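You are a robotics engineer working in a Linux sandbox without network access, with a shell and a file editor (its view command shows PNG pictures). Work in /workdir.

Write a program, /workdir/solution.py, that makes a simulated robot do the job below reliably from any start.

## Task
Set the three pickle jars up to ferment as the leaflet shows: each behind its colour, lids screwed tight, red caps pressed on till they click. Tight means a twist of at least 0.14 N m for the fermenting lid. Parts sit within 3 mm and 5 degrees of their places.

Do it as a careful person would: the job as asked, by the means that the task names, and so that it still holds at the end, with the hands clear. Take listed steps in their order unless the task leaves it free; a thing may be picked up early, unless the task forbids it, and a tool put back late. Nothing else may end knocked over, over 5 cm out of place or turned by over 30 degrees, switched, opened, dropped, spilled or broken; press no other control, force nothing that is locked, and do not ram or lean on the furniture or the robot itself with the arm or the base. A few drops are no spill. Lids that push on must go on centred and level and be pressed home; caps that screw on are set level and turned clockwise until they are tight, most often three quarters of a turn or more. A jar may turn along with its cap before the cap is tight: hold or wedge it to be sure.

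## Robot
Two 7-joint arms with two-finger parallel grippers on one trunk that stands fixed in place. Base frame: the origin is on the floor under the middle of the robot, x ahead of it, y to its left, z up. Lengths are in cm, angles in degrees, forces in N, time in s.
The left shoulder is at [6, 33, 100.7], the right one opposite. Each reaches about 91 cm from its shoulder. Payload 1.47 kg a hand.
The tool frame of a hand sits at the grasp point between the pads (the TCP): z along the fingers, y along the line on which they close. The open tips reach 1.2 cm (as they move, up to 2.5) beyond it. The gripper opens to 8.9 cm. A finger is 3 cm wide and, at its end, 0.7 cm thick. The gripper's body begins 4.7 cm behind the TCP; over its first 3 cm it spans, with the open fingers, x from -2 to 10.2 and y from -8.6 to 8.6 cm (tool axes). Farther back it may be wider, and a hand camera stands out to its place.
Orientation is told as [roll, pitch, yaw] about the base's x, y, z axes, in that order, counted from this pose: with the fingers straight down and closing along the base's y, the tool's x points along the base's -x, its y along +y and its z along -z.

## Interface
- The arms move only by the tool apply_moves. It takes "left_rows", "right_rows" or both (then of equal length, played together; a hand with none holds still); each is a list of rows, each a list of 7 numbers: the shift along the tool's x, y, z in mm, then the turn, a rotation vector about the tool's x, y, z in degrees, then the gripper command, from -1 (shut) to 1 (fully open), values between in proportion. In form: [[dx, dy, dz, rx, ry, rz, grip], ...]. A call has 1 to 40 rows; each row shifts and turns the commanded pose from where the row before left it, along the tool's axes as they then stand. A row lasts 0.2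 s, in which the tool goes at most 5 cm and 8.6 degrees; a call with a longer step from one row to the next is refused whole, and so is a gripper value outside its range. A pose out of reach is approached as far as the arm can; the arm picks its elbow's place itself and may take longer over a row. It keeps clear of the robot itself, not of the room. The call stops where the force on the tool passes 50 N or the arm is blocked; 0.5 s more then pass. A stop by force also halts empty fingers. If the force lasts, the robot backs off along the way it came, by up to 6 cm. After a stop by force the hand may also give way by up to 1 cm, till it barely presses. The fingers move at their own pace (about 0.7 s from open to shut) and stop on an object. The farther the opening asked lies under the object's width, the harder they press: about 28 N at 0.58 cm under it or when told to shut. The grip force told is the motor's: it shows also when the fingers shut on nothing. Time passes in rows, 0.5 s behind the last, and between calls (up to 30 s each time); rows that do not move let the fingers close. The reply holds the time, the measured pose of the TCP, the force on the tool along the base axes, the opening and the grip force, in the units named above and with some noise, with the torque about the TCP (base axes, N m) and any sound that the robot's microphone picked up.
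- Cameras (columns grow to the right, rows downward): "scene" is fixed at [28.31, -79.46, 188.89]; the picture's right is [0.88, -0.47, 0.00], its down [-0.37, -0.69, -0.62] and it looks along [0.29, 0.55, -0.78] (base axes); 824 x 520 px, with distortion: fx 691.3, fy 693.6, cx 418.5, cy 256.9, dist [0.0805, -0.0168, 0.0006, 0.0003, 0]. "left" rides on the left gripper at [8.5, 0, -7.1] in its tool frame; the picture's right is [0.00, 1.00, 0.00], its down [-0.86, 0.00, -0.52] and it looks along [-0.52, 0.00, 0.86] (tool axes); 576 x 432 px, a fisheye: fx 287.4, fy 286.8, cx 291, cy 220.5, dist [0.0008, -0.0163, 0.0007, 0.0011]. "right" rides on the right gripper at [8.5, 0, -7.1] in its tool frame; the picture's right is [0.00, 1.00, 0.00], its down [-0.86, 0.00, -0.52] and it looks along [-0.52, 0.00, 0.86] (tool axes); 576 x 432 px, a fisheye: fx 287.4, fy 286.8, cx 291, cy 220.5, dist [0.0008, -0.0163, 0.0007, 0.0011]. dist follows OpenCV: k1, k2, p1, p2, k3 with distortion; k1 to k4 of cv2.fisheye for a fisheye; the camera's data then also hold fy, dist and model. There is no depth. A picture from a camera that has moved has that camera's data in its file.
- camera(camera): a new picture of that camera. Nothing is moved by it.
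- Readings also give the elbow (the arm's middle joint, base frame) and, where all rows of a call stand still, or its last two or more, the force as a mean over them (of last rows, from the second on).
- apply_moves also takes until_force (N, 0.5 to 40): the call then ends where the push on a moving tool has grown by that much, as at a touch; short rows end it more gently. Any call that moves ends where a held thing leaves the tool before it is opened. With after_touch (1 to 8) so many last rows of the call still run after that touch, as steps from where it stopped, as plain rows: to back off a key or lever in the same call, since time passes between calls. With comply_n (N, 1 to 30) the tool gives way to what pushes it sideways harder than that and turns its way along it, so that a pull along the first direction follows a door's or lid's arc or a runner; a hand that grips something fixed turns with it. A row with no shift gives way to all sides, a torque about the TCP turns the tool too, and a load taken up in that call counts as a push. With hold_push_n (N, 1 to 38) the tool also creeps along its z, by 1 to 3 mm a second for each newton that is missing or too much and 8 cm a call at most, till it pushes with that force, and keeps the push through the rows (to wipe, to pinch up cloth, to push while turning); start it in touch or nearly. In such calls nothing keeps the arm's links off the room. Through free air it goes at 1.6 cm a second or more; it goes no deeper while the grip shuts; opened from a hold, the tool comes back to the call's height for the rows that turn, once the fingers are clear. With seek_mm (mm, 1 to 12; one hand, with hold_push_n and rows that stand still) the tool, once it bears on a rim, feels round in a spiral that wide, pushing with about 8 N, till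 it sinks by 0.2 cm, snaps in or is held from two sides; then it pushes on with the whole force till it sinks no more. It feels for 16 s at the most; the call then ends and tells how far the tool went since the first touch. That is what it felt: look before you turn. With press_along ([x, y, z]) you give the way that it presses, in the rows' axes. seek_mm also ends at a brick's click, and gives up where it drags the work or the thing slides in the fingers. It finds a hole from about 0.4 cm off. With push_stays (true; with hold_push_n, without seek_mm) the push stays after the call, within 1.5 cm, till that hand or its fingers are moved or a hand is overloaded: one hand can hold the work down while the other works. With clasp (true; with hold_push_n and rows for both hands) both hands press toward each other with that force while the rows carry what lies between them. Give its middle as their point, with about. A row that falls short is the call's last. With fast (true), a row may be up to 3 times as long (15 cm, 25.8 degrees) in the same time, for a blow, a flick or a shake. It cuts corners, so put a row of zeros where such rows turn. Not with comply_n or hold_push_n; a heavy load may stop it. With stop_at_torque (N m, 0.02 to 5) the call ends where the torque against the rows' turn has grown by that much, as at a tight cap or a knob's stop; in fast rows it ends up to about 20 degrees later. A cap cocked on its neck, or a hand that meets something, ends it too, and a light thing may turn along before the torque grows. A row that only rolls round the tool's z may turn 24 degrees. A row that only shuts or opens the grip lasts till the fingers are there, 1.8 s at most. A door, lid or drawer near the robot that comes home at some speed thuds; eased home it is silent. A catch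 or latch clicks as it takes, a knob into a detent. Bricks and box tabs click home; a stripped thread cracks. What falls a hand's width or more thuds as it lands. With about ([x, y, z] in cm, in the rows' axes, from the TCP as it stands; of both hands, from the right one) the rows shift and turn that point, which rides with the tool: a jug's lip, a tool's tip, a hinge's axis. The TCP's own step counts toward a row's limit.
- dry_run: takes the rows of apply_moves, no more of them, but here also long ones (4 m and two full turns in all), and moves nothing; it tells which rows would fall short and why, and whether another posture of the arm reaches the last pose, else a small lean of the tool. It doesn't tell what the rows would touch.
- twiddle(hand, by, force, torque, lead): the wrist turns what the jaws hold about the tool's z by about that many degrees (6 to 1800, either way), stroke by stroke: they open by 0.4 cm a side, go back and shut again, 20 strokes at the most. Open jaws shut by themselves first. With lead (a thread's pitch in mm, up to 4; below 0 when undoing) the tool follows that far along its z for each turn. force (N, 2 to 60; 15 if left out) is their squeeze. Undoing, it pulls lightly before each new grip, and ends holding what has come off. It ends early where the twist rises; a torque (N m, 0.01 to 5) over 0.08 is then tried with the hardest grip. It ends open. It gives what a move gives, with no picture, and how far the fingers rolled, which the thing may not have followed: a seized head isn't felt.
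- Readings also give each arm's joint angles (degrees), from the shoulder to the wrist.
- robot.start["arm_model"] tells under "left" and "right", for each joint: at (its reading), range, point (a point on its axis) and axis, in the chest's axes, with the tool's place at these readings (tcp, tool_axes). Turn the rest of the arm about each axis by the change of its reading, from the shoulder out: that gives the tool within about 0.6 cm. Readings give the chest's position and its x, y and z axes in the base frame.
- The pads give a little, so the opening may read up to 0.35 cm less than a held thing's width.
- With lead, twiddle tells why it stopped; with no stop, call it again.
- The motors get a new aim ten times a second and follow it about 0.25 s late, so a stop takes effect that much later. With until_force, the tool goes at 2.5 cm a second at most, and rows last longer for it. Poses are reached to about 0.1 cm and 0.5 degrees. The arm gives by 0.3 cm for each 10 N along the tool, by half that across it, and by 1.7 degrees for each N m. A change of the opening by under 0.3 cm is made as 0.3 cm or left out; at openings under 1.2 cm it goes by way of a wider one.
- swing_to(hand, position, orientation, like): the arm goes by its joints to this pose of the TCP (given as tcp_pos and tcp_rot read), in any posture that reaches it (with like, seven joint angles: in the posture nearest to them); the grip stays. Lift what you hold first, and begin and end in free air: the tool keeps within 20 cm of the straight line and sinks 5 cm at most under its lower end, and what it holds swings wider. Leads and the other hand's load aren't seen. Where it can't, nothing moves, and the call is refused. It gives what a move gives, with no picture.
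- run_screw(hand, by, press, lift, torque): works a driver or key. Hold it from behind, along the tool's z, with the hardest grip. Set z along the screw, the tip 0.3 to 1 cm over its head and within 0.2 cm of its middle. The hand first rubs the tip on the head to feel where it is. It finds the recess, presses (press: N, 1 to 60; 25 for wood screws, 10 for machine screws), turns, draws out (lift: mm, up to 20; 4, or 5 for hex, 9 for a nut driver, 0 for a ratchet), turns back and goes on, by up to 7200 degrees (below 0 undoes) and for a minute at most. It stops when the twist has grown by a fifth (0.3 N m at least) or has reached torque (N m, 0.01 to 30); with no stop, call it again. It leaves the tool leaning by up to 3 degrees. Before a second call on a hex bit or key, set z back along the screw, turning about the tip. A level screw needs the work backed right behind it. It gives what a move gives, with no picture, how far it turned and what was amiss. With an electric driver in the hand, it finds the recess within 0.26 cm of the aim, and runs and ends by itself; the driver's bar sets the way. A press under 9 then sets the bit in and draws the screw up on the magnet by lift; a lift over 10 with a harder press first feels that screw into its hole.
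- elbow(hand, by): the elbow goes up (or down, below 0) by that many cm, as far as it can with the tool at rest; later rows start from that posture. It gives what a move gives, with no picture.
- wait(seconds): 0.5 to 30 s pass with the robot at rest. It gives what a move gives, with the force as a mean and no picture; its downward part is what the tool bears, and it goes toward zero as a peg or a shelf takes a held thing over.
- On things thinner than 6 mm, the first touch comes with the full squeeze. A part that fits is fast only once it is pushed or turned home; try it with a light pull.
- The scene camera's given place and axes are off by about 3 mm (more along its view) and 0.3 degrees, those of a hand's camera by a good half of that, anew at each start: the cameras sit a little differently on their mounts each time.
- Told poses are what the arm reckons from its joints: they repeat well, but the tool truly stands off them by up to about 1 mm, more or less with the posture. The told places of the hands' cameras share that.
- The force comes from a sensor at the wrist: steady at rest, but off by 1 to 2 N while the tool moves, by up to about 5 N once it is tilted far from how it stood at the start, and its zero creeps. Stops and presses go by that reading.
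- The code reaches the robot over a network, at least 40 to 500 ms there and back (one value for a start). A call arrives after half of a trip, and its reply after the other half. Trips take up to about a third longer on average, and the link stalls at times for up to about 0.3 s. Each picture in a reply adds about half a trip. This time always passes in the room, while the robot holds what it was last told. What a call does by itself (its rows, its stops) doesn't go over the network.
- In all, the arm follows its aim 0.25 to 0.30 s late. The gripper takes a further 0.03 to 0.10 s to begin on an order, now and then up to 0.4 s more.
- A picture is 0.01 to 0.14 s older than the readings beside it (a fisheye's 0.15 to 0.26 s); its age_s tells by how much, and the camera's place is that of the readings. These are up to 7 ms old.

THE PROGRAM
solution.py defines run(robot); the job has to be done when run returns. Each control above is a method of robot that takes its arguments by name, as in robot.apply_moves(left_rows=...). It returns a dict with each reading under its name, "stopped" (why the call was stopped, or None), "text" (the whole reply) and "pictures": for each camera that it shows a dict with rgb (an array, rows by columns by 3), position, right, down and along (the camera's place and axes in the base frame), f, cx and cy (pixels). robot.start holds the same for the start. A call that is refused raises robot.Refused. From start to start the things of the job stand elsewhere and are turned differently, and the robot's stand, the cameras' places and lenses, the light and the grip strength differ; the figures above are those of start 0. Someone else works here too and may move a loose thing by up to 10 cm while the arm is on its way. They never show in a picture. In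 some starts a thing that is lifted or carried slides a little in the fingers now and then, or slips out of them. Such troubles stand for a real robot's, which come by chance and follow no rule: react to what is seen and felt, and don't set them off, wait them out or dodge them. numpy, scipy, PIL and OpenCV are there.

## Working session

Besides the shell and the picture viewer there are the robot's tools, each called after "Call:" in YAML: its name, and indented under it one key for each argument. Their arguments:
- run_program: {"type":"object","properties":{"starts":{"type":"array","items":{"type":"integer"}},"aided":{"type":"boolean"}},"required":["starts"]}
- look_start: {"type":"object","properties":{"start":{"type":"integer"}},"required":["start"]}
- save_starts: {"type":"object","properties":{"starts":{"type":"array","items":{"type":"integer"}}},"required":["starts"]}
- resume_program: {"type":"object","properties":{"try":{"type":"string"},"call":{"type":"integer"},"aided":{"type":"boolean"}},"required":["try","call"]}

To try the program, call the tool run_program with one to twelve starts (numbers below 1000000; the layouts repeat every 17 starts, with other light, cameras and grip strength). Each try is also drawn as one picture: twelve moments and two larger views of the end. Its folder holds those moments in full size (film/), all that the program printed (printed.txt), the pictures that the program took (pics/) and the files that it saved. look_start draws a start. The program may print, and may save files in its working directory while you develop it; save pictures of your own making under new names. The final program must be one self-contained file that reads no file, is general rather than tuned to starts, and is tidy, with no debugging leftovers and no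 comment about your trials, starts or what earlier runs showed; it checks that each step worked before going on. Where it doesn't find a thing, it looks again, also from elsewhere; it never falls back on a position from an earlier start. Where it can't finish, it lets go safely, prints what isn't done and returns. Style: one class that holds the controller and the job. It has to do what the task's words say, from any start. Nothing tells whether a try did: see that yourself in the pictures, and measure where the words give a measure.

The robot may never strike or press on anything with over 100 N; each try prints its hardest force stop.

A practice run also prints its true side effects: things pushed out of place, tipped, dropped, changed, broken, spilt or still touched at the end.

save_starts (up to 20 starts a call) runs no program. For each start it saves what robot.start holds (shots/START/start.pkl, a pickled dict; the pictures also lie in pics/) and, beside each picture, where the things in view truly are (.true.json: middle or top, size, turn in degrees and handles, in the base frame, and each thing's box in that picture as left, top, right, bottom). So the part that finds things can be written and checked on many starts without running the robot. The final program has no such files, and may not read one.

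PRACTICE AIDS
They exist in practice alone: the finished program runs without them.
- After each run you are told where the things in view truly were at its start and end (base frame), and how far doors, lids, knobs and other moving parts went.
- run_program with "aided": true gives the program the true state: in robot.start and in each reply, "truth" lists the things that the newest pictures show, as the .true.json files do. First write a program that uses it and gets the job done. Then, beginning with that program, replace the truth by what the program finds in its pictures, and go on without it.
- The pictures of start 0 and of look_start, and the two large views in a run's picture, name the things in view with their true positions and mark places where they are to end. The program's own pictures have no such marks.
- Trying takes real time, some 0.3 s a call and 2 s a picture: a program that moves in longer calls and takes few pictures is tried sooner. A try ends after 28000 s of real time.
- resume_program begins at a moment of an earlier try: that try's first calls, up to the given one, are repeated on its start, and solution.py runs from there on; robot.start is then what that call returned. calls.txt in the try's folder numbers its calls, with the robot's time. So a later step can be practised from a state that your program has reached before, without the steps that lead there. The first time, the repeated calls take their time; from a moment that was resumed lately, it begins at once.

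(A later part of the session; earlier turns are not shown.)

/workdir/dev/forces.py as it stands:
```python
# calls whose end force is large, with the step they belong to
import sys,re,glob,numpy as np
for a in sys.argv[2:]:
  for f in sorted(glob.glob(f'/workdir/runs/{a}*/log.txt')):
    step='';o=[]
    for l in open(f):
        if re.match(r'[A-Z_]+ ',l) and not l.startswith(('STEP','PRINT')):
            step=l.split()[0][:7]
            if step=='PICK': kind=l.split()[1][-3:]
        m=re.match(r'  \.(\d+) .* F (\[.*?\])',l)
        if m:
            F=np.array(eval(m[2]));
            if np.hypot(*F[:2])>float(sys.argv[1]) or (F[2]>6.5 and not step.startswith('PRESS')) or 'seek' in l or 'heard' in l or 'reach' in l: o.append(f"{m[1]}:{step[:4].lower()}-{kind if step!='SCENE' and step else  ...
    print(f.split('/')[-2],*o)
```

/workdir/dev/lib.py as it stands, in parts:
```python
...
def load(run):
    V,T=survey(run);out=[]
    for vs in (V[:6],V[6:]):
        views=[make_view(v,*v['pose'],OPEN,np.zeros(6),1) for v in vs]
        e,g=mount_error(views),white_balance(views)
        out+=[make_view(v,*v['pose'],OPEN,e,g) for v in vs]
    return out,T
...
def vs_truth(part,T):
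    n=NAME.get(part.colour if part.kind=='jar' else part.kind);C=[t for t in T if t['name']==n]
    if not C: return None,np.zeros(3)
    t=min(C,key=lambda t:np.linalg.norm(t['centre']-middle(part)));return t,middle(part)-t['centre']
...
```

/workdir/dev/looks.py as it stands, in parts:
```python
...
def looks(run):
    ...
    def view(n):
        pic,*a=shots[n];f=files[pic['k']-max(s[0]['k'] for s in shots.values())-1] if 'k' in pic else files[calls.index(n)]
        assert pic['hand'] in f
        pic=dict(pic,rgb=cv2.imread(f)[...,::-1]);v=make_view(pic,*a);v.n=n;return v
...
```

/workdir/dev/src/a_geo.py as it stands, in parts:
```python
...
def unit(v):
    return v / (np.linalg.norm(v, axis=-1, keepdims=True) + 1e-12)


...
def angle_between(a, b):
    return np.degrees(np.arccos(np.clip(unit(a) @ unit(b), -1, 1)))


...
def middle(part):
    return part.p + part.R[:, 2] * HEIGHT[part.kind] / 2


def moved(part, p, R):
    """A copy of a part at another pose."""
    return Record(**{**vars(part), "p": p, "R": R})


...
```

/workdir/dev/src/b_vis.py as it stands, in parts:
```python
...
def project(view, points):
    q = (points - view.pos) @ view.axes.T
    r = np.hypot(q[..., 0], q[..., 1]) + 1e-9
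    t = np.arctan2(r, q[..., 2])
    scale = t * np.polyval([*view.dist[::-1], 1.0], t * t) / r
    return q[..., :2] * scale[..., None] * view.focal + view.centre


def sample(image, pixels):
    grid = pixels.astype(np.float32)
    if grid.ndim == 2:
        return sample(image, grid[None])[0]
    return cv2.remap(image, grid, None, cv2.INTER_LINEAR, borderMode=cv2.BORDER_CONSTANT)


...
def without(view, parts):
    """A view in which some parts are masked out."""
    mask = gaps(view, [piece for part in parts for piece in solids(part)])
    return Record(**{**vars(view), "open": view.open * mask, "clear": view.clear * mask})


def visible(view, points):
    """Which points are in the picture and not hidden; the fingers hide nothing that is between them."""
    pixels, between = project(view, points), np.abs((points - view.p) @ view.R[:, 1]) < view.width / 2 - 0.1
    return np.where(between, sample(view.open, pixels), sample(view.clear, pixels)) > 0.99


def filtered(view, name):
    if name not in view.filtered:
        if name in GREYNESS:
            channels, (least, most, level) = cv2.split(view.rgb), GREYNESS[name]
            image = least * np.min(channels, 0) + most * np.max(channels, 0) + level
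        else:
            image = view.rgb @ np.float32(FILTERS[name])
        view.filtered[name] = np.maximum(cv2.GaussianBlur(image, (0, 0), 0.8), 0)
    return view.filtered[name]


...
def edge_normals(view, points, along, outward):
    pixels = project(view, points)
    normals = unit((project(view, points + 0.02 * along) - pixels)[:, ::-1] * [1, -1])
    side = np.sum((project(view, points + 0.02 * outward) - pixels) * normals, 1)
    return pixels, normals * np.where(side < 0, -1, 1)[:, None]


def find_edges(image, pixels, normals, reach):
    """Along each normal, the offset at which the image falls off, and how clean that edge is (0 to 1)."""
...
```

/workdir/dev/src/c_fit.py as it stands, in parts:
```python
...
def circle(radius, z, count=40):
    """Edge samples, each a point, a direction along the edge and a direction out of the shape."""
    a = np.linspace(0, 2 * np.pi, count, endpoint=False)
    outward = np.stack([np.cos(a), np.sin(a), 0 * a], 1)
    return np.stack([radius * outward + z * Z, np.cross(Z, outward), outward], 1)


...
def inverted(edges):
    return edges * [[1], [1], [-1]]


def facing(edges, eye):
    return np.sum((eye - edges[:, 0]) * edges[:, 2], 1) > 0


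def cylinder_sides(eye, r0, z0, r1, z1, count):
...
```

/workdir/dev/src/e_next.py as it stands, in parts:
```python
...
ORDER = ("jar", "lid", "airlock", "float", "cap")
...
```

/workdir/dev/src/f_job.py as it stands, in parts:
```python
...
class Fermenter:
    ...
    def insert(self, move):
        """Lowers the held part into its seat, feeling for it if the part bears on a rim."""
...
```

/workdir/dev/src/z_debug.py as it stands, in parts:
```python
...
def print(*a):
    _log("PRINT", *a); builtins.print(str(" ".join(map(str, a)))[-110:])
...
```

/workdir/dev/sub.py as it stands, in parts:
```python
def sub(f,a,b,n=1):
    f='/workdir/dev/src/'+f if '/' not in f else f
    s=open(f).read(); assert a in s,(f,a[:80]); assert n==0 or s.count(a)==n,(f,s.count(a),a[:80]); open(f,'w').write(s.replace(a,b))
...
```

View /workdir/dev/a.png

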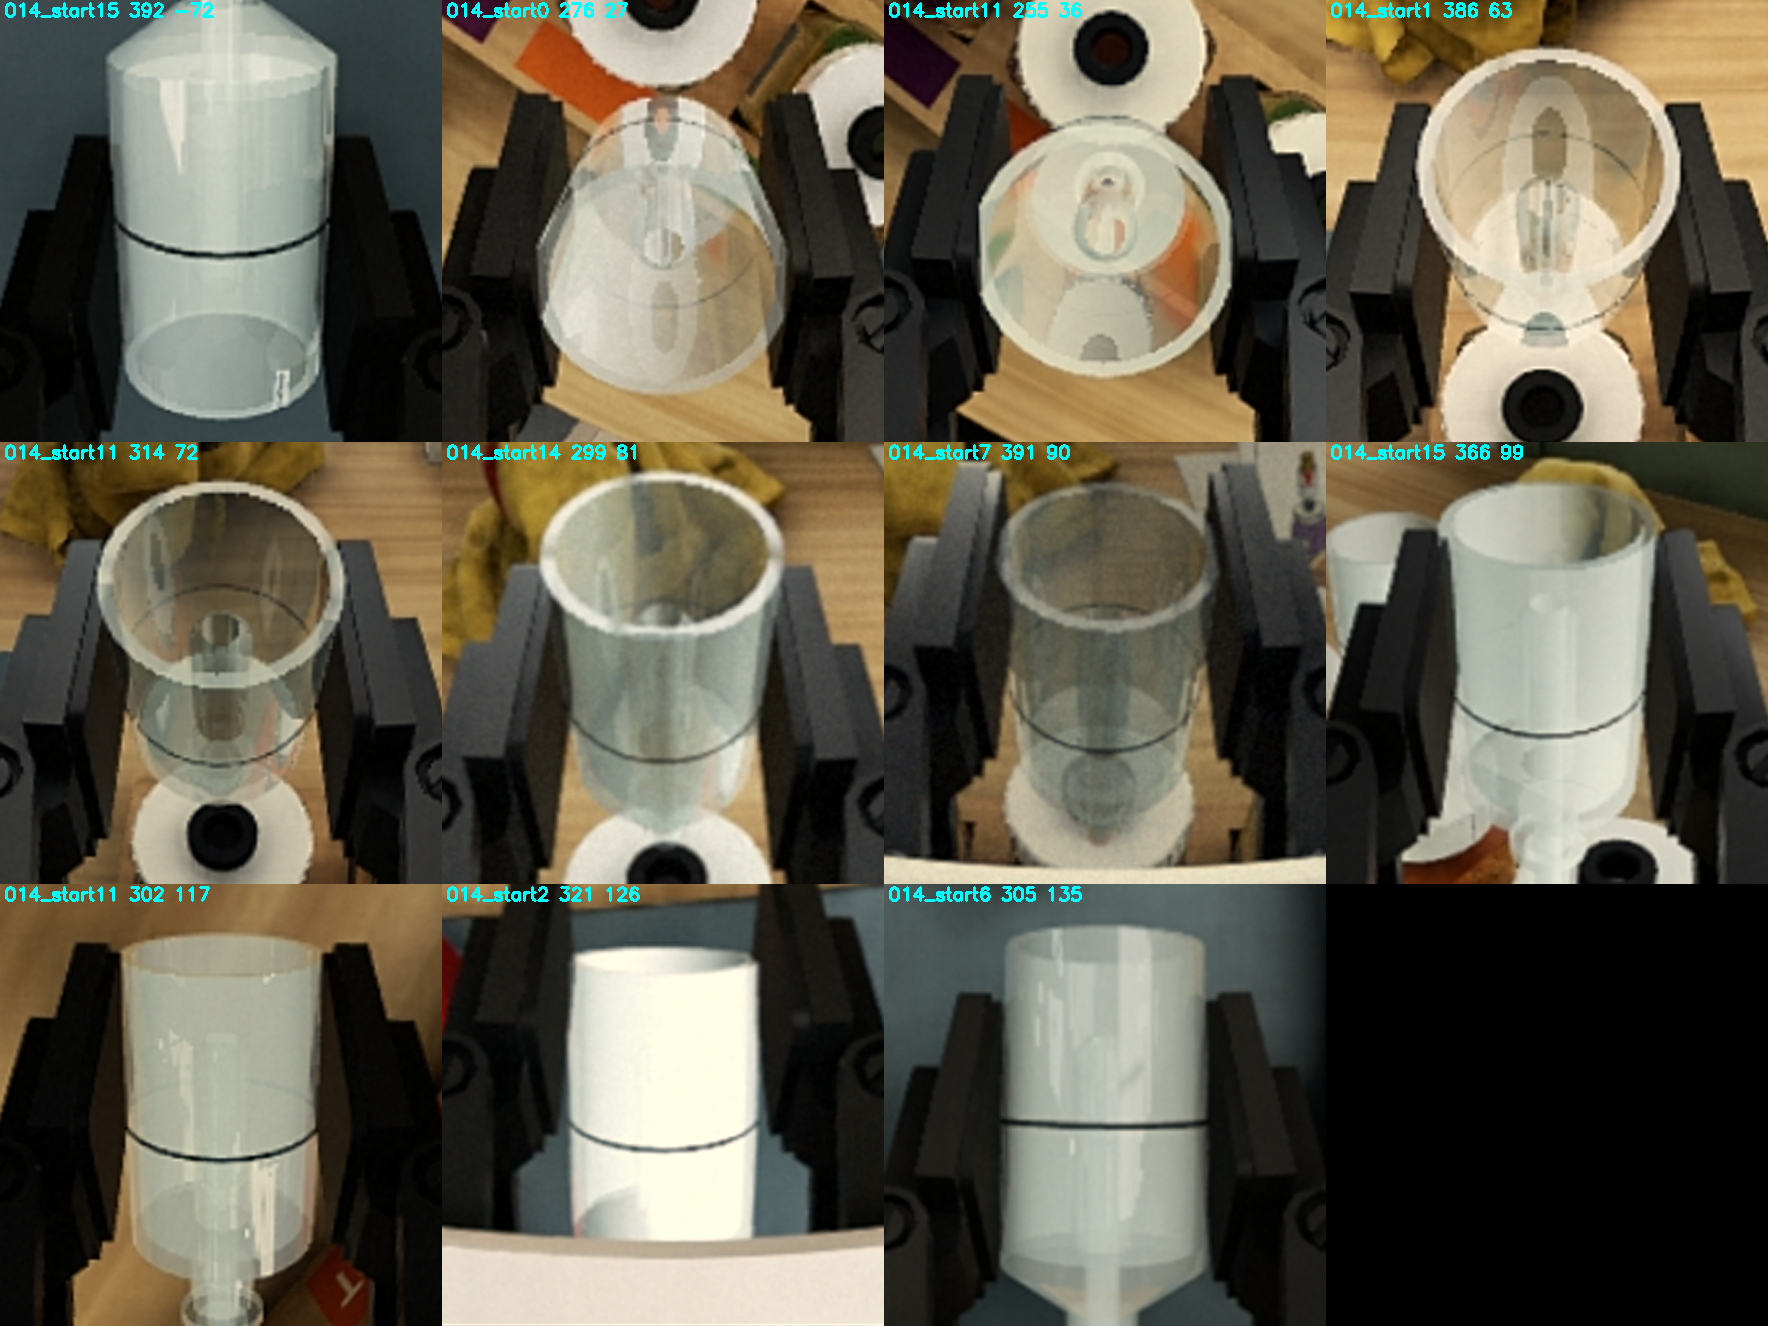

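```bash
cd /workdir && export OMP_NUM_THREADS=1 OPENBLAS_NUM_THREADS=1; cat dev/calib.py | head -50; python3 dev/forces.py 50 014 | cut -c1-150 | grep -i seek; cat > dev/line.py <<'E'
import sys; sys.path.insert(0,'dev')
from looks import *
zs=np.arange(5.0,7.0,0.02)
for d in sorted(glob.glob('runs/014*')):
    run=os.path.basename(d);view,L=looks(run);out=[]
    for tag,part,ns,start,T in L:
        if part.kind=='airlock' and tag=='rest':
            t,e=vs_truth(part,T)
            if t is None or np.linalg.norm(e)>0.4: continue
            v=view(ns[-1]);P=moved(part,part.p-e,part.R)
            eye=(v.pos-P.p)@P.R;ang=angle_between(eye-6*Z,Z)
            if ang<20: continue
            g=v.rgb.mean(2);bh=cv2.morphologyEx(g,cv2.MORPH_BLACKHAT,np.ones((5,5),np.uint8))
            r=[]
            for z in zs:
                c=circle(1.71,z,60);c=c[facing(c,eye)];pts=P.p+c[:,0]@P.R.T
                r.append(np.median(sample(bh,project(v,pts))))
            out.append(f"{zs[np.argmax(r)]:.2f}/{max(r):.0f}/a{ang:.0f}/d{np.linalg.norm(eye-6*Z):.0f}")
    print(run,*out)
E
python3 dev/line.py
```

```text
# joint calibration of shape numbers and a common mount bias against truth
import sys; sys.path.insert(0,'dev')
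import lib
from looks import *
P0=dict(c_rt=2.,c_zt=1.5,c_rb=2.,c_zb=0.,c_rs=2.,f_rt=1.1,f_zt=3.6,f_rb=1.1,f_zb=0.,f_rs=1.1,l_r=2.78,l_z=1.6,g_rt=1.,g_zt=2.65,g_rb=1.,g_zb=1.6,g_rs=1.,
 a_r=1.7,a_z=9.4,a_rf=1.62,a_zf=3.8,a_s0=1.63,a_s1=1.7,j_h=2.7,j_z=7.,j_c=1.0,j_hs=2.7,s_h=3.,s_y=1.4,s_px=3.3,s_py=1.2,s_pc=-3.6,s_pz=3.4)
def cyl(eye,P,k,n):
    E=[]
    for r,z,top in ((P[k+'_rb'],P[k+'_zb'],0),(P[k+'_rt'],P[k+'_zt'],1)):
        c=circle(r,z,n);c=c[facing(circle(P0[k+'_rs'],z,n),eye)!=top];c[:,2,2]=1 if top else -1;E.append(c)
    h=P0[k+'_zt']-P0[k+'_zb']
    s=cylinder_sides(eye,P0[k+'_rs'],P0[k+'_zb'],P0[k+'_rs'],P0[k+'_zt'],int(n*h/8/P0[k+'_rs'])+1);s[:,0]+=(P[k+'_rs']-P0[k+'_rs'])*s[:,2]
    return np.vstack(E+[s])
def shape(part,eye,P):
    k=part.kind
    if k=='cap': return {'red':cyl(eye,P,'c',56)}
    if k=='float': return {'green':cyl(eye,P,'f',40)}
    if k=='lid': return {'pale':np.vstack([circle(P['l_r'],P['l_z'],64)[~facing(circle(2.8,0,64),eye)],inverted(cyl(eye,P,'g',28))])}
    if k=='airlock':
        s=cylinder_sides(eye,1.63,3.9,1.7,9.3,20);u=(s[:,0,2:]-3.9)/5.4;s[:,0]+=((P['a_s0']-1.63)*(1-u)+(P['a_s1']-1.7)*u)*s[:,2]
        return {'glassy':np.vstack([circle(P['a_r'],P['a_z'],48),circle(P['a_rf'],P['a_zf'],32)[facing(circle(1.62,0,32),eye*[.5,.5,1])],s])}
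    if k=='jar':
        def top(h,z,c):
            co=circle(c,z,20);co=co[np.abs(co[:,2,:2]).min(1)>0.1];co[:,0,:2]+=(h-c)*np.sign(co[:,0,:2]);r=rectangle(z*Z,2.7,2.7,1.,.3);r[:,0]+=(h-2.7)*r[:,2];return np.vstack([r,co])
        E=[top(P['j_h'],P['j_z'],P['j_c'])[~facing(top(2.7,7,1),eye)]]
        for corner in box_points((-1.7,1.7),(-1.7,1.7),(0,0))[::2]:
            s=cylinder_sides(eye-corner,1.,1.,1.,7.,10);s[:,0]+=(P['j_c']-1)*s[:,2]+corner/1.7*(P['j_hs']-P['j_c']);E.append(s[np.all(s[:,2,:2]*corner[:2]>0,1)])
        return {part.colour:np.vstack(E)}
    xs=POCKET_PITCH*np.arange(-1,2)
    def rect(c,hx,hy,a,b): r=rectangle(c,hx,hy);r[:,0]+=r[:,2]*[a-hx,b-hy,0];return r
    return {**{c:rect((x,P['s_pc'],P['s_pz']),3.3,1.2,P['s_px'],P['s_py']) for c,x in zip(COLOURS,xs)},'light':np.vstack([inverted(rect((x,P['s_y'],3.4),3,3,P['s_h'],P['s_h'])) for x in xs])}
D=[]
for run in [os.path.basename(r) for a in sys.argv[1:] for r in sorted(glob.glob('runs/'+a+'*'))]:
    view,L=looks(run);seen=set();held={l[2][-1]:l[1] for l in L if l[0]=='held'}
    for tag,part,ns,start,T in L:
        n=ns[-1];t,e=vs_truth(part,T)
        if t is None or t['tilt']>0 or np.linalg.norm(e)>0.5 or (n,tag) in seen or part.score<.3 or (part.kind=='stand' and part.score<.7) or (part.kind in('float',) and part.p[2]>85 and tag=='rest'): continue
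        seen.add((n,tag));z=(t['foot_top_z'][0]+t['centre'][2]-{'lid':2.65}.get(part.kind,HEIGHT[part.kind])/2)/2
        if abs(z-round(z))<.06 and z<76: z=round(z)
        v=view(n)
        if tag=='rest' and n in held: v=without(v,[held[n]])
        D.append(Record(run=run,v=v,part=moved(part,np.r_[t['centre'][:2],z],turn(heading(part.R[:,0])*Z)),d=np.zeros(3)))
print(len(D),'looks');P=dict(P0);K=list(P);M=np.zeros(7)
for it,reach in enumerate((5,4,3,3,2,2,2)):
    pr=np.r_[[.25]*len(K),.1,.1,.1,.15,.15,.15,.5]**-2.;cur=np.r_[[P[k]-P0[k] for k in K],M];A=np.diag(pr);b=-pr*cur;sc={}
    for d in D:
        v=Record(**{**vars(d.v),'pos':d.v.pos+M[:3]@d.v.axes,'axes':turn(M[3:6]).T@d.v.axes});part=d.part;eye=(d.v.pos-part.p)@part.R;S=shape(part,eye,P)
        ks=[k for k in K if k[0]==part.kind[0] or (k[0]=='g' and part.kind=='lid')];Sd={k:shape(part,eye,{**P,k:P[k]+.01}) for k in ks};Js=[];rs=[];ws=[]
        for name,E in S.items():
            W=E@part.R.T;pts=part.p+d.d+W[:,0];m=visible(v,pts)
014_start11 324:line-ock[0,-1,2]SEEK 407:pres-cap[-2,-2,14]snap 429:pres-cap[-2,-1,16]snap 457:pres-cap[-1,0,21]snap
014_start14 102:line-lid[3,1,8]SEEK 472:line-oat[-2,0,7]SEEK 485:line-oat[0,1,7]SEEK
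014_start15 295:line-ock[-1,2,8]SEEK 305:line-ock[2,2,7]SEEK 315:line-ock[3,-1,8]SEEK 411:line-ock[0,-1,1]SEEK 491:pres-cap[-2,-1,22]snap 517:pres-cap
014_start2 46:line-jar[0,-4,7]SEEK 343:line-ock[0,0,1]SEEK 432:pres-cap[-2,0,25]snap 458:pres-cap[-2,0,16]snap 480:pres-cap[-1,1,14]snap
014_start6 264:line-ock[0,0,1]SEEK 405:pres-cap[-1,1,16]snap 432:pres-cap[-2,0,26]snap 454:line-cap[0,1,2]SEEK 459:pres-cap[0,1,16]snap
014_start7 335:line-ock[0,2,6]SEEK 542:pres-cap[0,0,23]snap 571:pres-cap[-2,0,23]snap 598:pres-cap[-1,0,13]snap
014_start8 328:line-ock[-1,1,2]SEEK 423:pres-cap[0,0,18]snap 450:pres-cap[-2,1,18]snap 475:pres-cap[-1,0,15]snap
014_start9 303:line-ock[0,0,7]SEEK 313:line-ock[-1,1,7]SEEK 327:pres-ock[0,0,0]thud 375:set_-oat[4,-7,15] 376:set_-oat[7,-11,27] 377:set_-oat[7,-9,25]
014_start0 6.42/21/a35/d24 6.34/4/a33/d19 6.54/13/a20/d18
014_start1 6.48/44/a33/d15
014_start11 6.54/103/a70/d18 6.52/138/a63/d14 6.40/45/a41/d16 6.34/37/a25/d13 6.08/13/a21/d19 6.56/24/a20/d19 6.24/19/a21/d19
014_start14 6.58/44/a48/d16 6.56/36/a35/d13 6.56/24/a26/d18 6.36/4/a21/d19 6.04/1/a21/d19 6.62/2/a21/d19 6.50/2/a21/d19
014_start15 6.50/59/a61/d17 6.56/56/a52/d13 6.30/2/a37/d18 6.42/101/a106/d16 6.40/135/a112/d12 6.48/40/a40/d15 6.58/42/a24/d13 6.38/5/a21/d18 6.30/26/a21/d17
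014_start2 6.52/70/a72/d18 6.50/83/a67/d14 6.50/45/a48/d16 6.44/41/a34/d13 6.38/24/a26/d18 5.98/10/a20/d19 6.24/9/a29/d17 6.32/7/a24/d17
014_start3 6.50/41/a52/d14 6.48/26/a37/d11 6.78/10/a23/d17 6.20/12/a21/d19 6.14/5/a20/d17 6.40/14/a21/d18
014_start5 6.84/26/a20/d19
014_start6 6.44/71/a87/d17 6.44/83/a86/d13 6.42/31/a39/d16 6.34/26/a24/d13 6.30/12/a25/d17 6.56/13/a25/d17
014_start7 6.54/34/a48/d16 6.56/35/a33/d13 6.28/5/a25/d17 6.60/44/a50/d17 6.56/25/a38/d14 6.50/14/a41/d16 6.50/30/a25/d13 6.36/18/a21/d19 6.42/20/a25/d17 6.30/16/a20/d17
014_start8 6.54/94/a81/d18 6.52/115/a79/d13 6.54/53/a48/d16 6.60/45/a33/d13 6.62/23/a24/d17 6.34/22/a21/d19 6.30/19/a25/d17 6.26/14/a20/d18
014_start9 6.36/14/a21/d19
```

```bash
cd /workdir && export OMP_NUM_THREADS=1 OPENBLAS_NUM_THREADS=1; cat > dev/cache_held.py <<'E'
import sys; sys.path.insert(0,'dev')
from looks import *
D=[]
for d in [d for a in sys.argv[1:] for d in sorted(glob.glob(f'runs/{a}*'))]:
    run=os.path.basename(d);view,L=looks(run);k=0
    for i,(tag,part,ns,start,T) in enumerate(L):
        if tag=='rest' and not hasattr(part,'stacked') and part.kind!='stand': k=0
        if tag=='held':
            if k==0: nominal=start
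            k+=1
            t,e=vs_truth(part,T)
            if t is None or k>2: continue
            v=view(ns[-1]);se=None
            if i+1<len(L) and L[i+1][2][-1]==ns[-1] and L[i+1][1].score>.25:
                _,se=vs_truth(L[i+1][1],T)
            v.rgb=v.rgb.astype(np.float16);v.open=v.open.astype(bool);v.clear=v.clear.astype(bool)
            D.append(Record(run=run,n=ns[-1],k=k,v=v,nominal=nominal,fit=part,centre=np.array(t['centre']),tilt=t['tilt'],seat_err=se))
pickle.dump(D,open('/tmp/held.pkl','wb'));print(len(D))
E
python3 dev/cache_held.py 014; cat > dev/t4.py <<'E'
import sys; sys.path.insert(0,'dev')
from looks import *
D=pickle.load(open('/tmp/held.pkl','rb'))
for kind in ORDER:
    print(kind)
    rows=[]
    for d in D:
        if d.nominal.kind!=kind or d.seat_err is None or d.k!=1 or np.linalg.norm(d.seat_err)>1: continue
        v=d.v;f=unit(np.cross(Z,v.R[:,1]));A=np.array([f,v.R[:,1],Z])
        e=v.p+v.R@middle(d.nominal)-d.centre
        lean=np.degrees(np.arctan2(d.nominal.R[0,2],-d.nominal.R[2,2]))
        rows.append(np.r_[lean,A@(e-d.seat_err),A@(middle(d.fit)-d.centre-d.seat_err),A@d.seat_err])
        if kind=='airlock': print(d.run,d.n,rows[-1])
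    rows=np.array(rows);print(' mean',rows.mean(0),'\n std ',rows.std(0),'\n max ',np.abs(rows).max(0))
E
python3 dev/t4.py
```

```text
346
jar
 mean [10.22  0.01  0.01  0.07  0.02  0.01  0.04  0.02 -0.   -0.03] 
 std  [7.91 0.06 0.05 0.12 0.06 0.04 0.04 0.06 0.07 0.04] 
 max  [32.    0.13  0.11  0.54  0.17  0.08  0.14  0.13  0.15  0.15]
lid
 mean [ 8.89  0.03  0.01  0.04 -0.01  0.01  0.01  0.   -0.01 -0.01] 
 std  [7.49 0.06 0.05 0.04 0.05 0.05 0.04 0.06 0.06 0.05] 
 max  [24.    0.2   0.12  0.14  0.11  0.1   0.13  0.16  0.16  0.11]
airlock
014_start0 276 [28.   -0.07  0.04 -0.15 -0.06  0.03 -0.22 -0.03 -0.12 -0.03]
014_start0 303 [28.   -0.07  0.05  0.02 -0.06  0.04  0.02  0.11  0.04 -0.  ]
014_start0 326 [28.    0.02  0.03 -0.02  0.01  0.03 -0.03 -0.04 -0.12 -0.02]
014_start1 267 [28.   -0.03 -0.01  0.03 -0.07 -0.01 -0.13  0.05 -0.14 -0.01]
014_start1 386 [62.   -0.03  0.12  0.03  0.1   0.08 -0.16  0.11 -0.18 -0.06]
014_start11 255 [38.   -0.03 -0.02 -0.07 -0.13 -0.03 -0.22  0.11  0.04 -0.04]
014_start11 281 [38.   -0.16  0.05 -0.11 -0.16  0.08 -0.25  0.16 -0.02 -0.04]
014_start11 314 [72.   -0.03  0.15  0.09  0.13  0.13 -0.12  0.01 -0.11 -0.04]
014_start14 249 [28.   -0.07  0.02  0.01 -0.06  0.01 -0.02  0.11 -0.07 -0.03]
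014_start14 273 [28.   -0.32  0.12 -0.08 -0.06  0.14  0.11  0.12 -0.06 -0.02]
014_start14 299 [82.    0.03  0.14  0.04  0.2   0.12 -0.14  0.07 -0.09 -0.03]
014_start15 266 [28.   -0.01 -0.03 -0.17 -0.07 -0.03 -0.28  0.03  0.17 -0.09]
014_start15 288 [28.   -0.1   0.04 -0.16 -0.14  0.04 -0.22  0.03  0.03 -0.05]
014_start15 366 [102.    -0.12  -0.05   0.17  -0.14  -0.04   0.15   0.11  -0.01  -0.27]
014_start15 405 [72.    0.04  0.09  0.17  0.16  0.08  0.02  0.03 -0.   -0.26]
014_start2 277 [28.   -0.02 -0.06  0.14 -0.03 -0.06  0.13  0.08  0.06 -0.06]
014_start2 298 [60.    0.03  0.02  0.01  0.06  0.   -0.07 -0.02  0.03 -0.07]
014_start2 333 [82.   -0.02  0.05  0.05  0.15  0.05 -0.09  0.11 -0.01 -0.07]
014_start3 254 [38.   -0.05  0.07 -0.06 -0.07  0.11 -0.15  0.1  -0.01 -0.02]
014_start3 280 [28.   -0.06  0.08 -0.03 -0.04  0.09 -0.07  0.13 -0.02 -0.02]
014_start3 304 [82.   -0.05  0.02  0.03  0.09  0.04 -0.01  0.01 -0.1  -0.01]
014_start5 297 [28.   -0.    0.02 -0.02 -0.03  0.05 -0.02  0.05  0.11 -0.13]
014_start5 318 [38.   -0.07  0.07 -0.02 -0.09  0.08 -0.06  0.18  0.08 -0.14]
014_start5 343 [28.   -0.05  0.06  0.25 -0.06  0.01  0.15  0.05 -0.08 -0.11]
014_start6 255 [28.   -0.01  0.06  0.14 -0.09  0.1  -0.05  0.04 -0.02 -0.12]
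014_start6 282 [28.    0.04  0.01  0.08 -0.01 -0.03 -0.1   0.05  0.02 -0.13]
014_start6 317 [72.    0.05  0.12  0.12 -0.01  0.11 -0.07  0.01 -0.08 -0.14]
014_start7 296 [28.   -0.02 -0.12  0.1  -0.04 -0.1   0.11  0.07  0.11 -0.02]
014_start7 325 [82.    0.03 -0.09  0.02  0.15 -0.11 -0.11  0.07 -0.09 -0.03]
014_start7 439 [72.    0.05 -0.   -0.03  0.13 -0.02 -0.2  -0.02 -0.07  0.01]
014_start8 255 [28.   -0.06  0.01 -0.03 -0.02 -0.   -0.06  0.06 -0.   -0.05]
014_start8 277 [28.   -0.04 -0.04  0.08 -0.05 -0.01  0.07  0.11  0.01 -0.05]
014_start8 320 [82.   -0.03  0.02  0.05  0.13  0.03 -0.13  0.04 -0.07 -0.06]
014_start9 249 [28.   -0.02  0.09 -0.03 -0.05  0.1  -0.06 -0.    0.03 -0.11]
014_start9 269 [38.   -0.04  0.03 -0.14 -0.09  0.02 -0.25 -0.01  0.04 -0.11]
014_start9 293 [28.   -0.08  0.03  0.02 -0.18  0.04 -0.16  0.06  0.06 -0.11]
 mean [45.67 -0.04  0.03  0.01 -0.01  0.03 -0.07  0.06 -0.02 -0.07] 
 std  [23.12  0.07  0.06  0.1   0.1   0.06  0.12  0.05  0.08  0.06] 
 max  [102.     0.32   0.15   0.25   0.2    0.14   0.28   0.18   0.18   0.27]
float
 mean [24.39 -0.01  0.01  0.09 -0.    0.02  0.08  0.05  0.   -0.04] 
 std  [16.22  0.06  0.06  0.09  0.07  0.05  0.1   0.06  0.08  0.08] 
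 max  [98.    0.12  0.15  0.3   0.29  0.14  0.31  0.12  0.19  0.24]
cap
 mean [18.07 -0.01  0.    0.11 -0.   -0.    0.05  0.04  0.01 -0.05] 
 std  [7.73 0.05 0.05 0.07 0.04 0.04 0.08 0.05 0.07 0.08] 
 max  [32.    0.11  0.08  0.26  0.1   0.08  0.24  0.11  0.16  0.24]
```

```bash
cd /workdir && export OMP_NUM_THREADS=1 OPENBLAS_NUM_THREADS=1; cat > dev/cache_air.py <<'E'
# views of airlocks with true poses
import sys; sys.path.insert(0,'dev')
from looks import *
D=[]
for d in [d for a in sys.argv[1:] for d in sorted(glob.glob(f'runs/{a}*'))]:
    run=os.path.basename(d);view,L=looks(run);k=0;held={l[2][-1]:l[1] for l in L if l[0]=='held'}
    for i,(tag,part,ns,start,T) in enumerate(L):
        if part.kind!='airlock': continue
        t,e=vs_truth(part,T)
        if t is None or np.linalg.norm(e)>.6: continue
        v=view(ns[-1]);R=part.R
        if tag=='rest' and ns[-1] in held: v=without(v,[held[ns[-1]]])
        if t['tilt']<=0: R=np.eye(3)
        elif t['tilt']<=1 and tag=='held': pass
        elif t['tilt']<85: continue
        P=moved(part,np.array(t['centre'])-4.7*R[:,2],R)
        v.rgb=v.rgb.astype(np.float16);v.open=v.open.astype(bool);v.clear=v.clear.astype(bool)
        D.append(Record(run=run,n=ns[-1],tag='stack' if hasattr(part,'stacked') else tag,v=v,part=P))
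pickle.dump(D,open('/tmp/air.pkl','wb'));print(len(D))
E
python3 dev/cache_air.py 014; cat >> dev/lib.py <<'E'
def thaw(f):
    D=pickle.load(open(f,'rb'))
    for d in D: d.v.rgb,d.v.open,d.v.clear=map(np.float32,(d.v.rgb,d.v.open,d.v.clear))
    return D
E
python3 - <<'E'
import sys; sys.path.insert(0,'dev')
from sub import *
sub('dev/src/b_vis.py','''            image = least * np.min(channels, 0) + most * np.max(channels, 0) + level
''','''            image = least * np.min(channels, 0) + most * np.max(channels, 0) + level
        elif name == "dark line":
            grey = cv2.GaussianBlur(view.rgb.mean(2), (0, 0), 0.5) + 20
            image = 200 * (0.96 - grey / cv2.morphologyEx(grey, cv2.MORPH_CLOSE, np.ones((5, 5))))
''')
E
cat dev/sub.py
cat > dev/t5.py <<'E'
import sys; sys.path.insert(0,'dev')
from looks import *
D=thaw('/tmp/air.pkl')
def comps(eye):
    rim=circle(1.7,9.4,48);inner=inverted(circle(1.55,9.4,48));line=circle(1.71,6.5,48);line=line[facing(line,eye)]
    f=facing(rim,eye);floor=circle(1.67,3.93,32);up=line.copy();up[:,2]=Z;dn=line.copy();dn[:,2]=-Z
    steep=eye[2]-9.4>0.6*np.hypot(*eye[:2])
    C={'sides':('glassy',cylinder_sides(eye,1.67,3.9,1.68,9.3,20))}
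    if steep: C.update(rim_near=('glassy',rim[f]),rim_far=('glassy',rim[~f]),in_near=('glassy',inner[f]),in_far=('glassy',inner[~f]),floor=('glassy',floor[facing(floor,eye*[.5,.5,1])]))
    if angle_between(eye-6.5*Z,Z)>28: C.update(line_up=('dark line',up),line_dn=('dark line',dn))
    return C
res={}
for d in D:
    v,P=d.v,d.part;eye=(v.pos-P.p)@P.R;dist=np.linalg.norm(eye-9.4*Z)
    for k,(name,E) in comps(eye).items():
        if not len(E): continue
        E=E@P.R.T;E=E[visible(v,P.p+E[:,0])]
        if len(E)<5: continue
        px,nm=edge_normals(v,P.p+E[:,0],E[:,1],E[:,2]);o,q=find_edges(filtered(v,name),px,nm,4)
        if (q>.4).sum()>3: res.setdefault((k,d.tag,int(np.digitize(dist,[10,13]))),[]).append((np.median(o[q>.4]),q.mean(),dist))
for k in sorted(res):
    r=np.array(res[k]);print(k,len(r),f'offset {np.median(r[:,0]):.2f} sd {r[:,0].std():.2f} q {r[:,1].mean():.2f} d {r[:,2].mean():.1f}  cm {(np.median(r[:,0])-.4)*r[:,2].mean()/287:.3f}')
E
python3 dev/t5.py
```

```text
317
def sub(f,a,b,n=1):
    f='/workdir/dev/src/'+f if '/' not in f else f
    s=open(f).read(); assert a in s,(f,a[:80]); assert n==0 or s.count(a)==n,(f,s.count(a),a[:80]); open(f,'w').write(s.replace(a,b))
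def between(f,a,b,new):
    f='/workdir/dev/src/'+f
    s=open(f).read(); i=s.index(a); j=s.index(b,i+1) if b else len(s); open(f,'w').write(s[:i]+new+s[j:])
('floor', 'held', 0) 21 offset 0.90 sd 0.64 q 0.71 d 9.7  cm 0.017
('floor', 'held', 1) 20 offset 1.00 sd 0.89 q 0.61 d 10.2  cm 0.021
('floor', 'rest', 0) 13 offset 0.64 sd 0.83 q 0.86 d 9.7  cm 0.008
('floor', 'rest', 1) 15 offset 0.62 sd 0.65 q 0.81 d 10.3  cm 0.008
('floor', 'rest', 2) 27 offset 0.52 sd 0.81 q 0.79 d 14.6  cm 0.006
('floor', 'stack', 2) 65 offset 0.68 sd 0.72 q 0.62 d 15.1  cm 0.015
('in_far', 'held', 0) 36 offset 0.79 sd 1.29 q 0.49 d 9.7  cm 0.013
('in_far', 'held', 1) 34 offset 0.21 sd 1.44 q 0.60 d 10.3  cm -0.007
('in_far', 'rest', 0) 17 offset 1.57 sd 0.97 q 0.46 d 9.7  cm 0.040
('in_far', 'rest', 1) 15 offset 1.88 sd 0.99 q 0.39 d 10.4  cm 0.053
('in_far', 'rest', 2) 28 offset 1.82 sd 0.76 q 0.44 d 15.0  cm 0.074
('in_far', 'stack', 2) 75 offset 1.44 sd 1.12 q 0.40 d 15.8  cm 0.057
('in_near', 'held', 0) 29 offset 1.59 sd 1.34 q 0.41 d 9.7  cm 0.040
('in_near', 'held', 1) 32 offset 1.25 sd 1.73 q 0.48 d 10.3  cm 0.031
('in_near', 'rest', 0) 15 offset 1.76 sd 1.18 q 0.48 d 9.7  cm 0.046
('in_near', 'rest', 1) 16 offset 1.22 sd 1.64 q 0.44 d 10.4  cm 0.030
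('in_near', 'rest', 2) 30 offset 0.81 sd 1.19 q 0.40 d 14.7  cm 0.021
('in_near', 'stack', 2) 70 offset 0.91 sd 1.09 q 0.36 d 15.4  cm 0.027
('line_dn', 'held', 0) 2 offset -0.11 sd 0.60 q 0.73 d 8.6  cm -0.015
('line_dn', 'held', 1) 14 offset 1.07 sd 1.36 q 0.76 d 10.9  cm 0.026
('line_dn', 'held', 2) 3 offset 2.43 sd 0.93 q 0.86 d 13.2  cm 0.094
('line_dn', 'rest', 0) 1 offset 1.06 sd 0.00 q 0.62 d 8.6  cm 0.020
('line_dn', 'rest', 1) 10 offset 0.68 sd 0.85 q 0.76 d 11.3  cm 0.011
('line_dn', 'rest', 2) 18 offset 1.12 sd 0.93 q 0.77 d 14.7  cm 0.037
('line_up', 'held', 0) 2 offset 2.60 sd 0.47 q 0.75 d 8.6  cm 0.066
('line_up', 'held', 1) 14 offset 1.19 sd 1.27 q 0.80 d 10.9  cm 0.030
('line_up', 'held', 2) 3 offset 0.36 sd 0.89 q 0.91 d 13.2  cm -0.002
('line_up', 'rest', 0) 1 offset 1.58 sd 0.00 q 0.64 d 8.6  cm 0.035
('line_up', 'rest', 1) 10 offset 1.83 sd 0.78 q 0.75 d 11.3  cm 0.056
('line_up', 'rest', 2) 18 offset 1.44 sd 0.87 q 0.77 d 14.7  cm 0.054
('line_up', 'stack', 2) 1 offset 0.00 sd 0.00 q 0.15 d 13.9  cm -0.019
('rim_far', 'held', 0) 36 offset -0.17 sd 1.17 q 0.87 d 9.7  cm -0.019
('rim_far', 'held', 1) 36 offset 0.62 sd 1.06 q 0.83 d 10.3  cm 0.008
('rim_far', 'rest', 0) 19 offset -0.14 sd 0.65 q 0.88 d 9.7  cm -0.018
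('rim_far', 'rest', 1) 18 offset 0.12 sd 0.82 q 0.79 d 10.4  cm -0.010
('rim_far', 'rest', 2) 33 offset -0.24 sd 0.61 q 0.86 d 14.7  cm -0.033
('rim_far', 'stack', 2) 95 offset -0.11 sd 0.99 q 0.77 d 15.7  cm -0.028
('rim_near', 'held', 0) 36 offset 0.73 sd 1.36 q 0.60 d 9.7  cm 0.011
('rim_near', 'held', 1) 36 offset -0.02 sd 1.43 q 0.64 d 10.3  cm -0.015
('rim_near', 'rest', 0) 19 offset 1.14 sd 1.15 q 0.55 d 9.7  cm 0.025
('rim_near', 'rest', 1) 18 offset 1.00 sd 1.02 q 0.47 d 10.4  cm 0.022
('rim_near', 'rest', 2) 32 offset 1.05 sd 0.80 q 0.58 d 14.8  cm 0.034
('rim_near', 'stack', 2) 92 offset 0.71 sd 1.09 q 0.50 d 15.5  cm 0.017
('sides', 'held', 0) 26 offset 0.94 sd 1.09 q 0.65 d 9.7  cm 0.018
('sides', 'held', 1) 30 offset 0.66 sd 1.47 q 0.65 d 10.4  cm 0.009
('sides', 'held', 2) 3 offset 0.77 sd 0.19 q 0.87 d 13.2  cm 0.017
('sides', 'rest', 0) 14 offset 0.39 sd 0.57 q 0.86 d 9.7  cm -0.000
('sides', 'rest', 1) 20 offset 0.13 sd 0.45 q 0.82 d 10.8  cm -0.010
('sides', 'rest', 2) 20 offset 0.31 sd 0.74 q 0.84 d 14.8  cm -0.004
('sides', 'stack', 2) 48 offset -0.21 sd 1.28 q 0.52 d 15.3  cm -0.032
```

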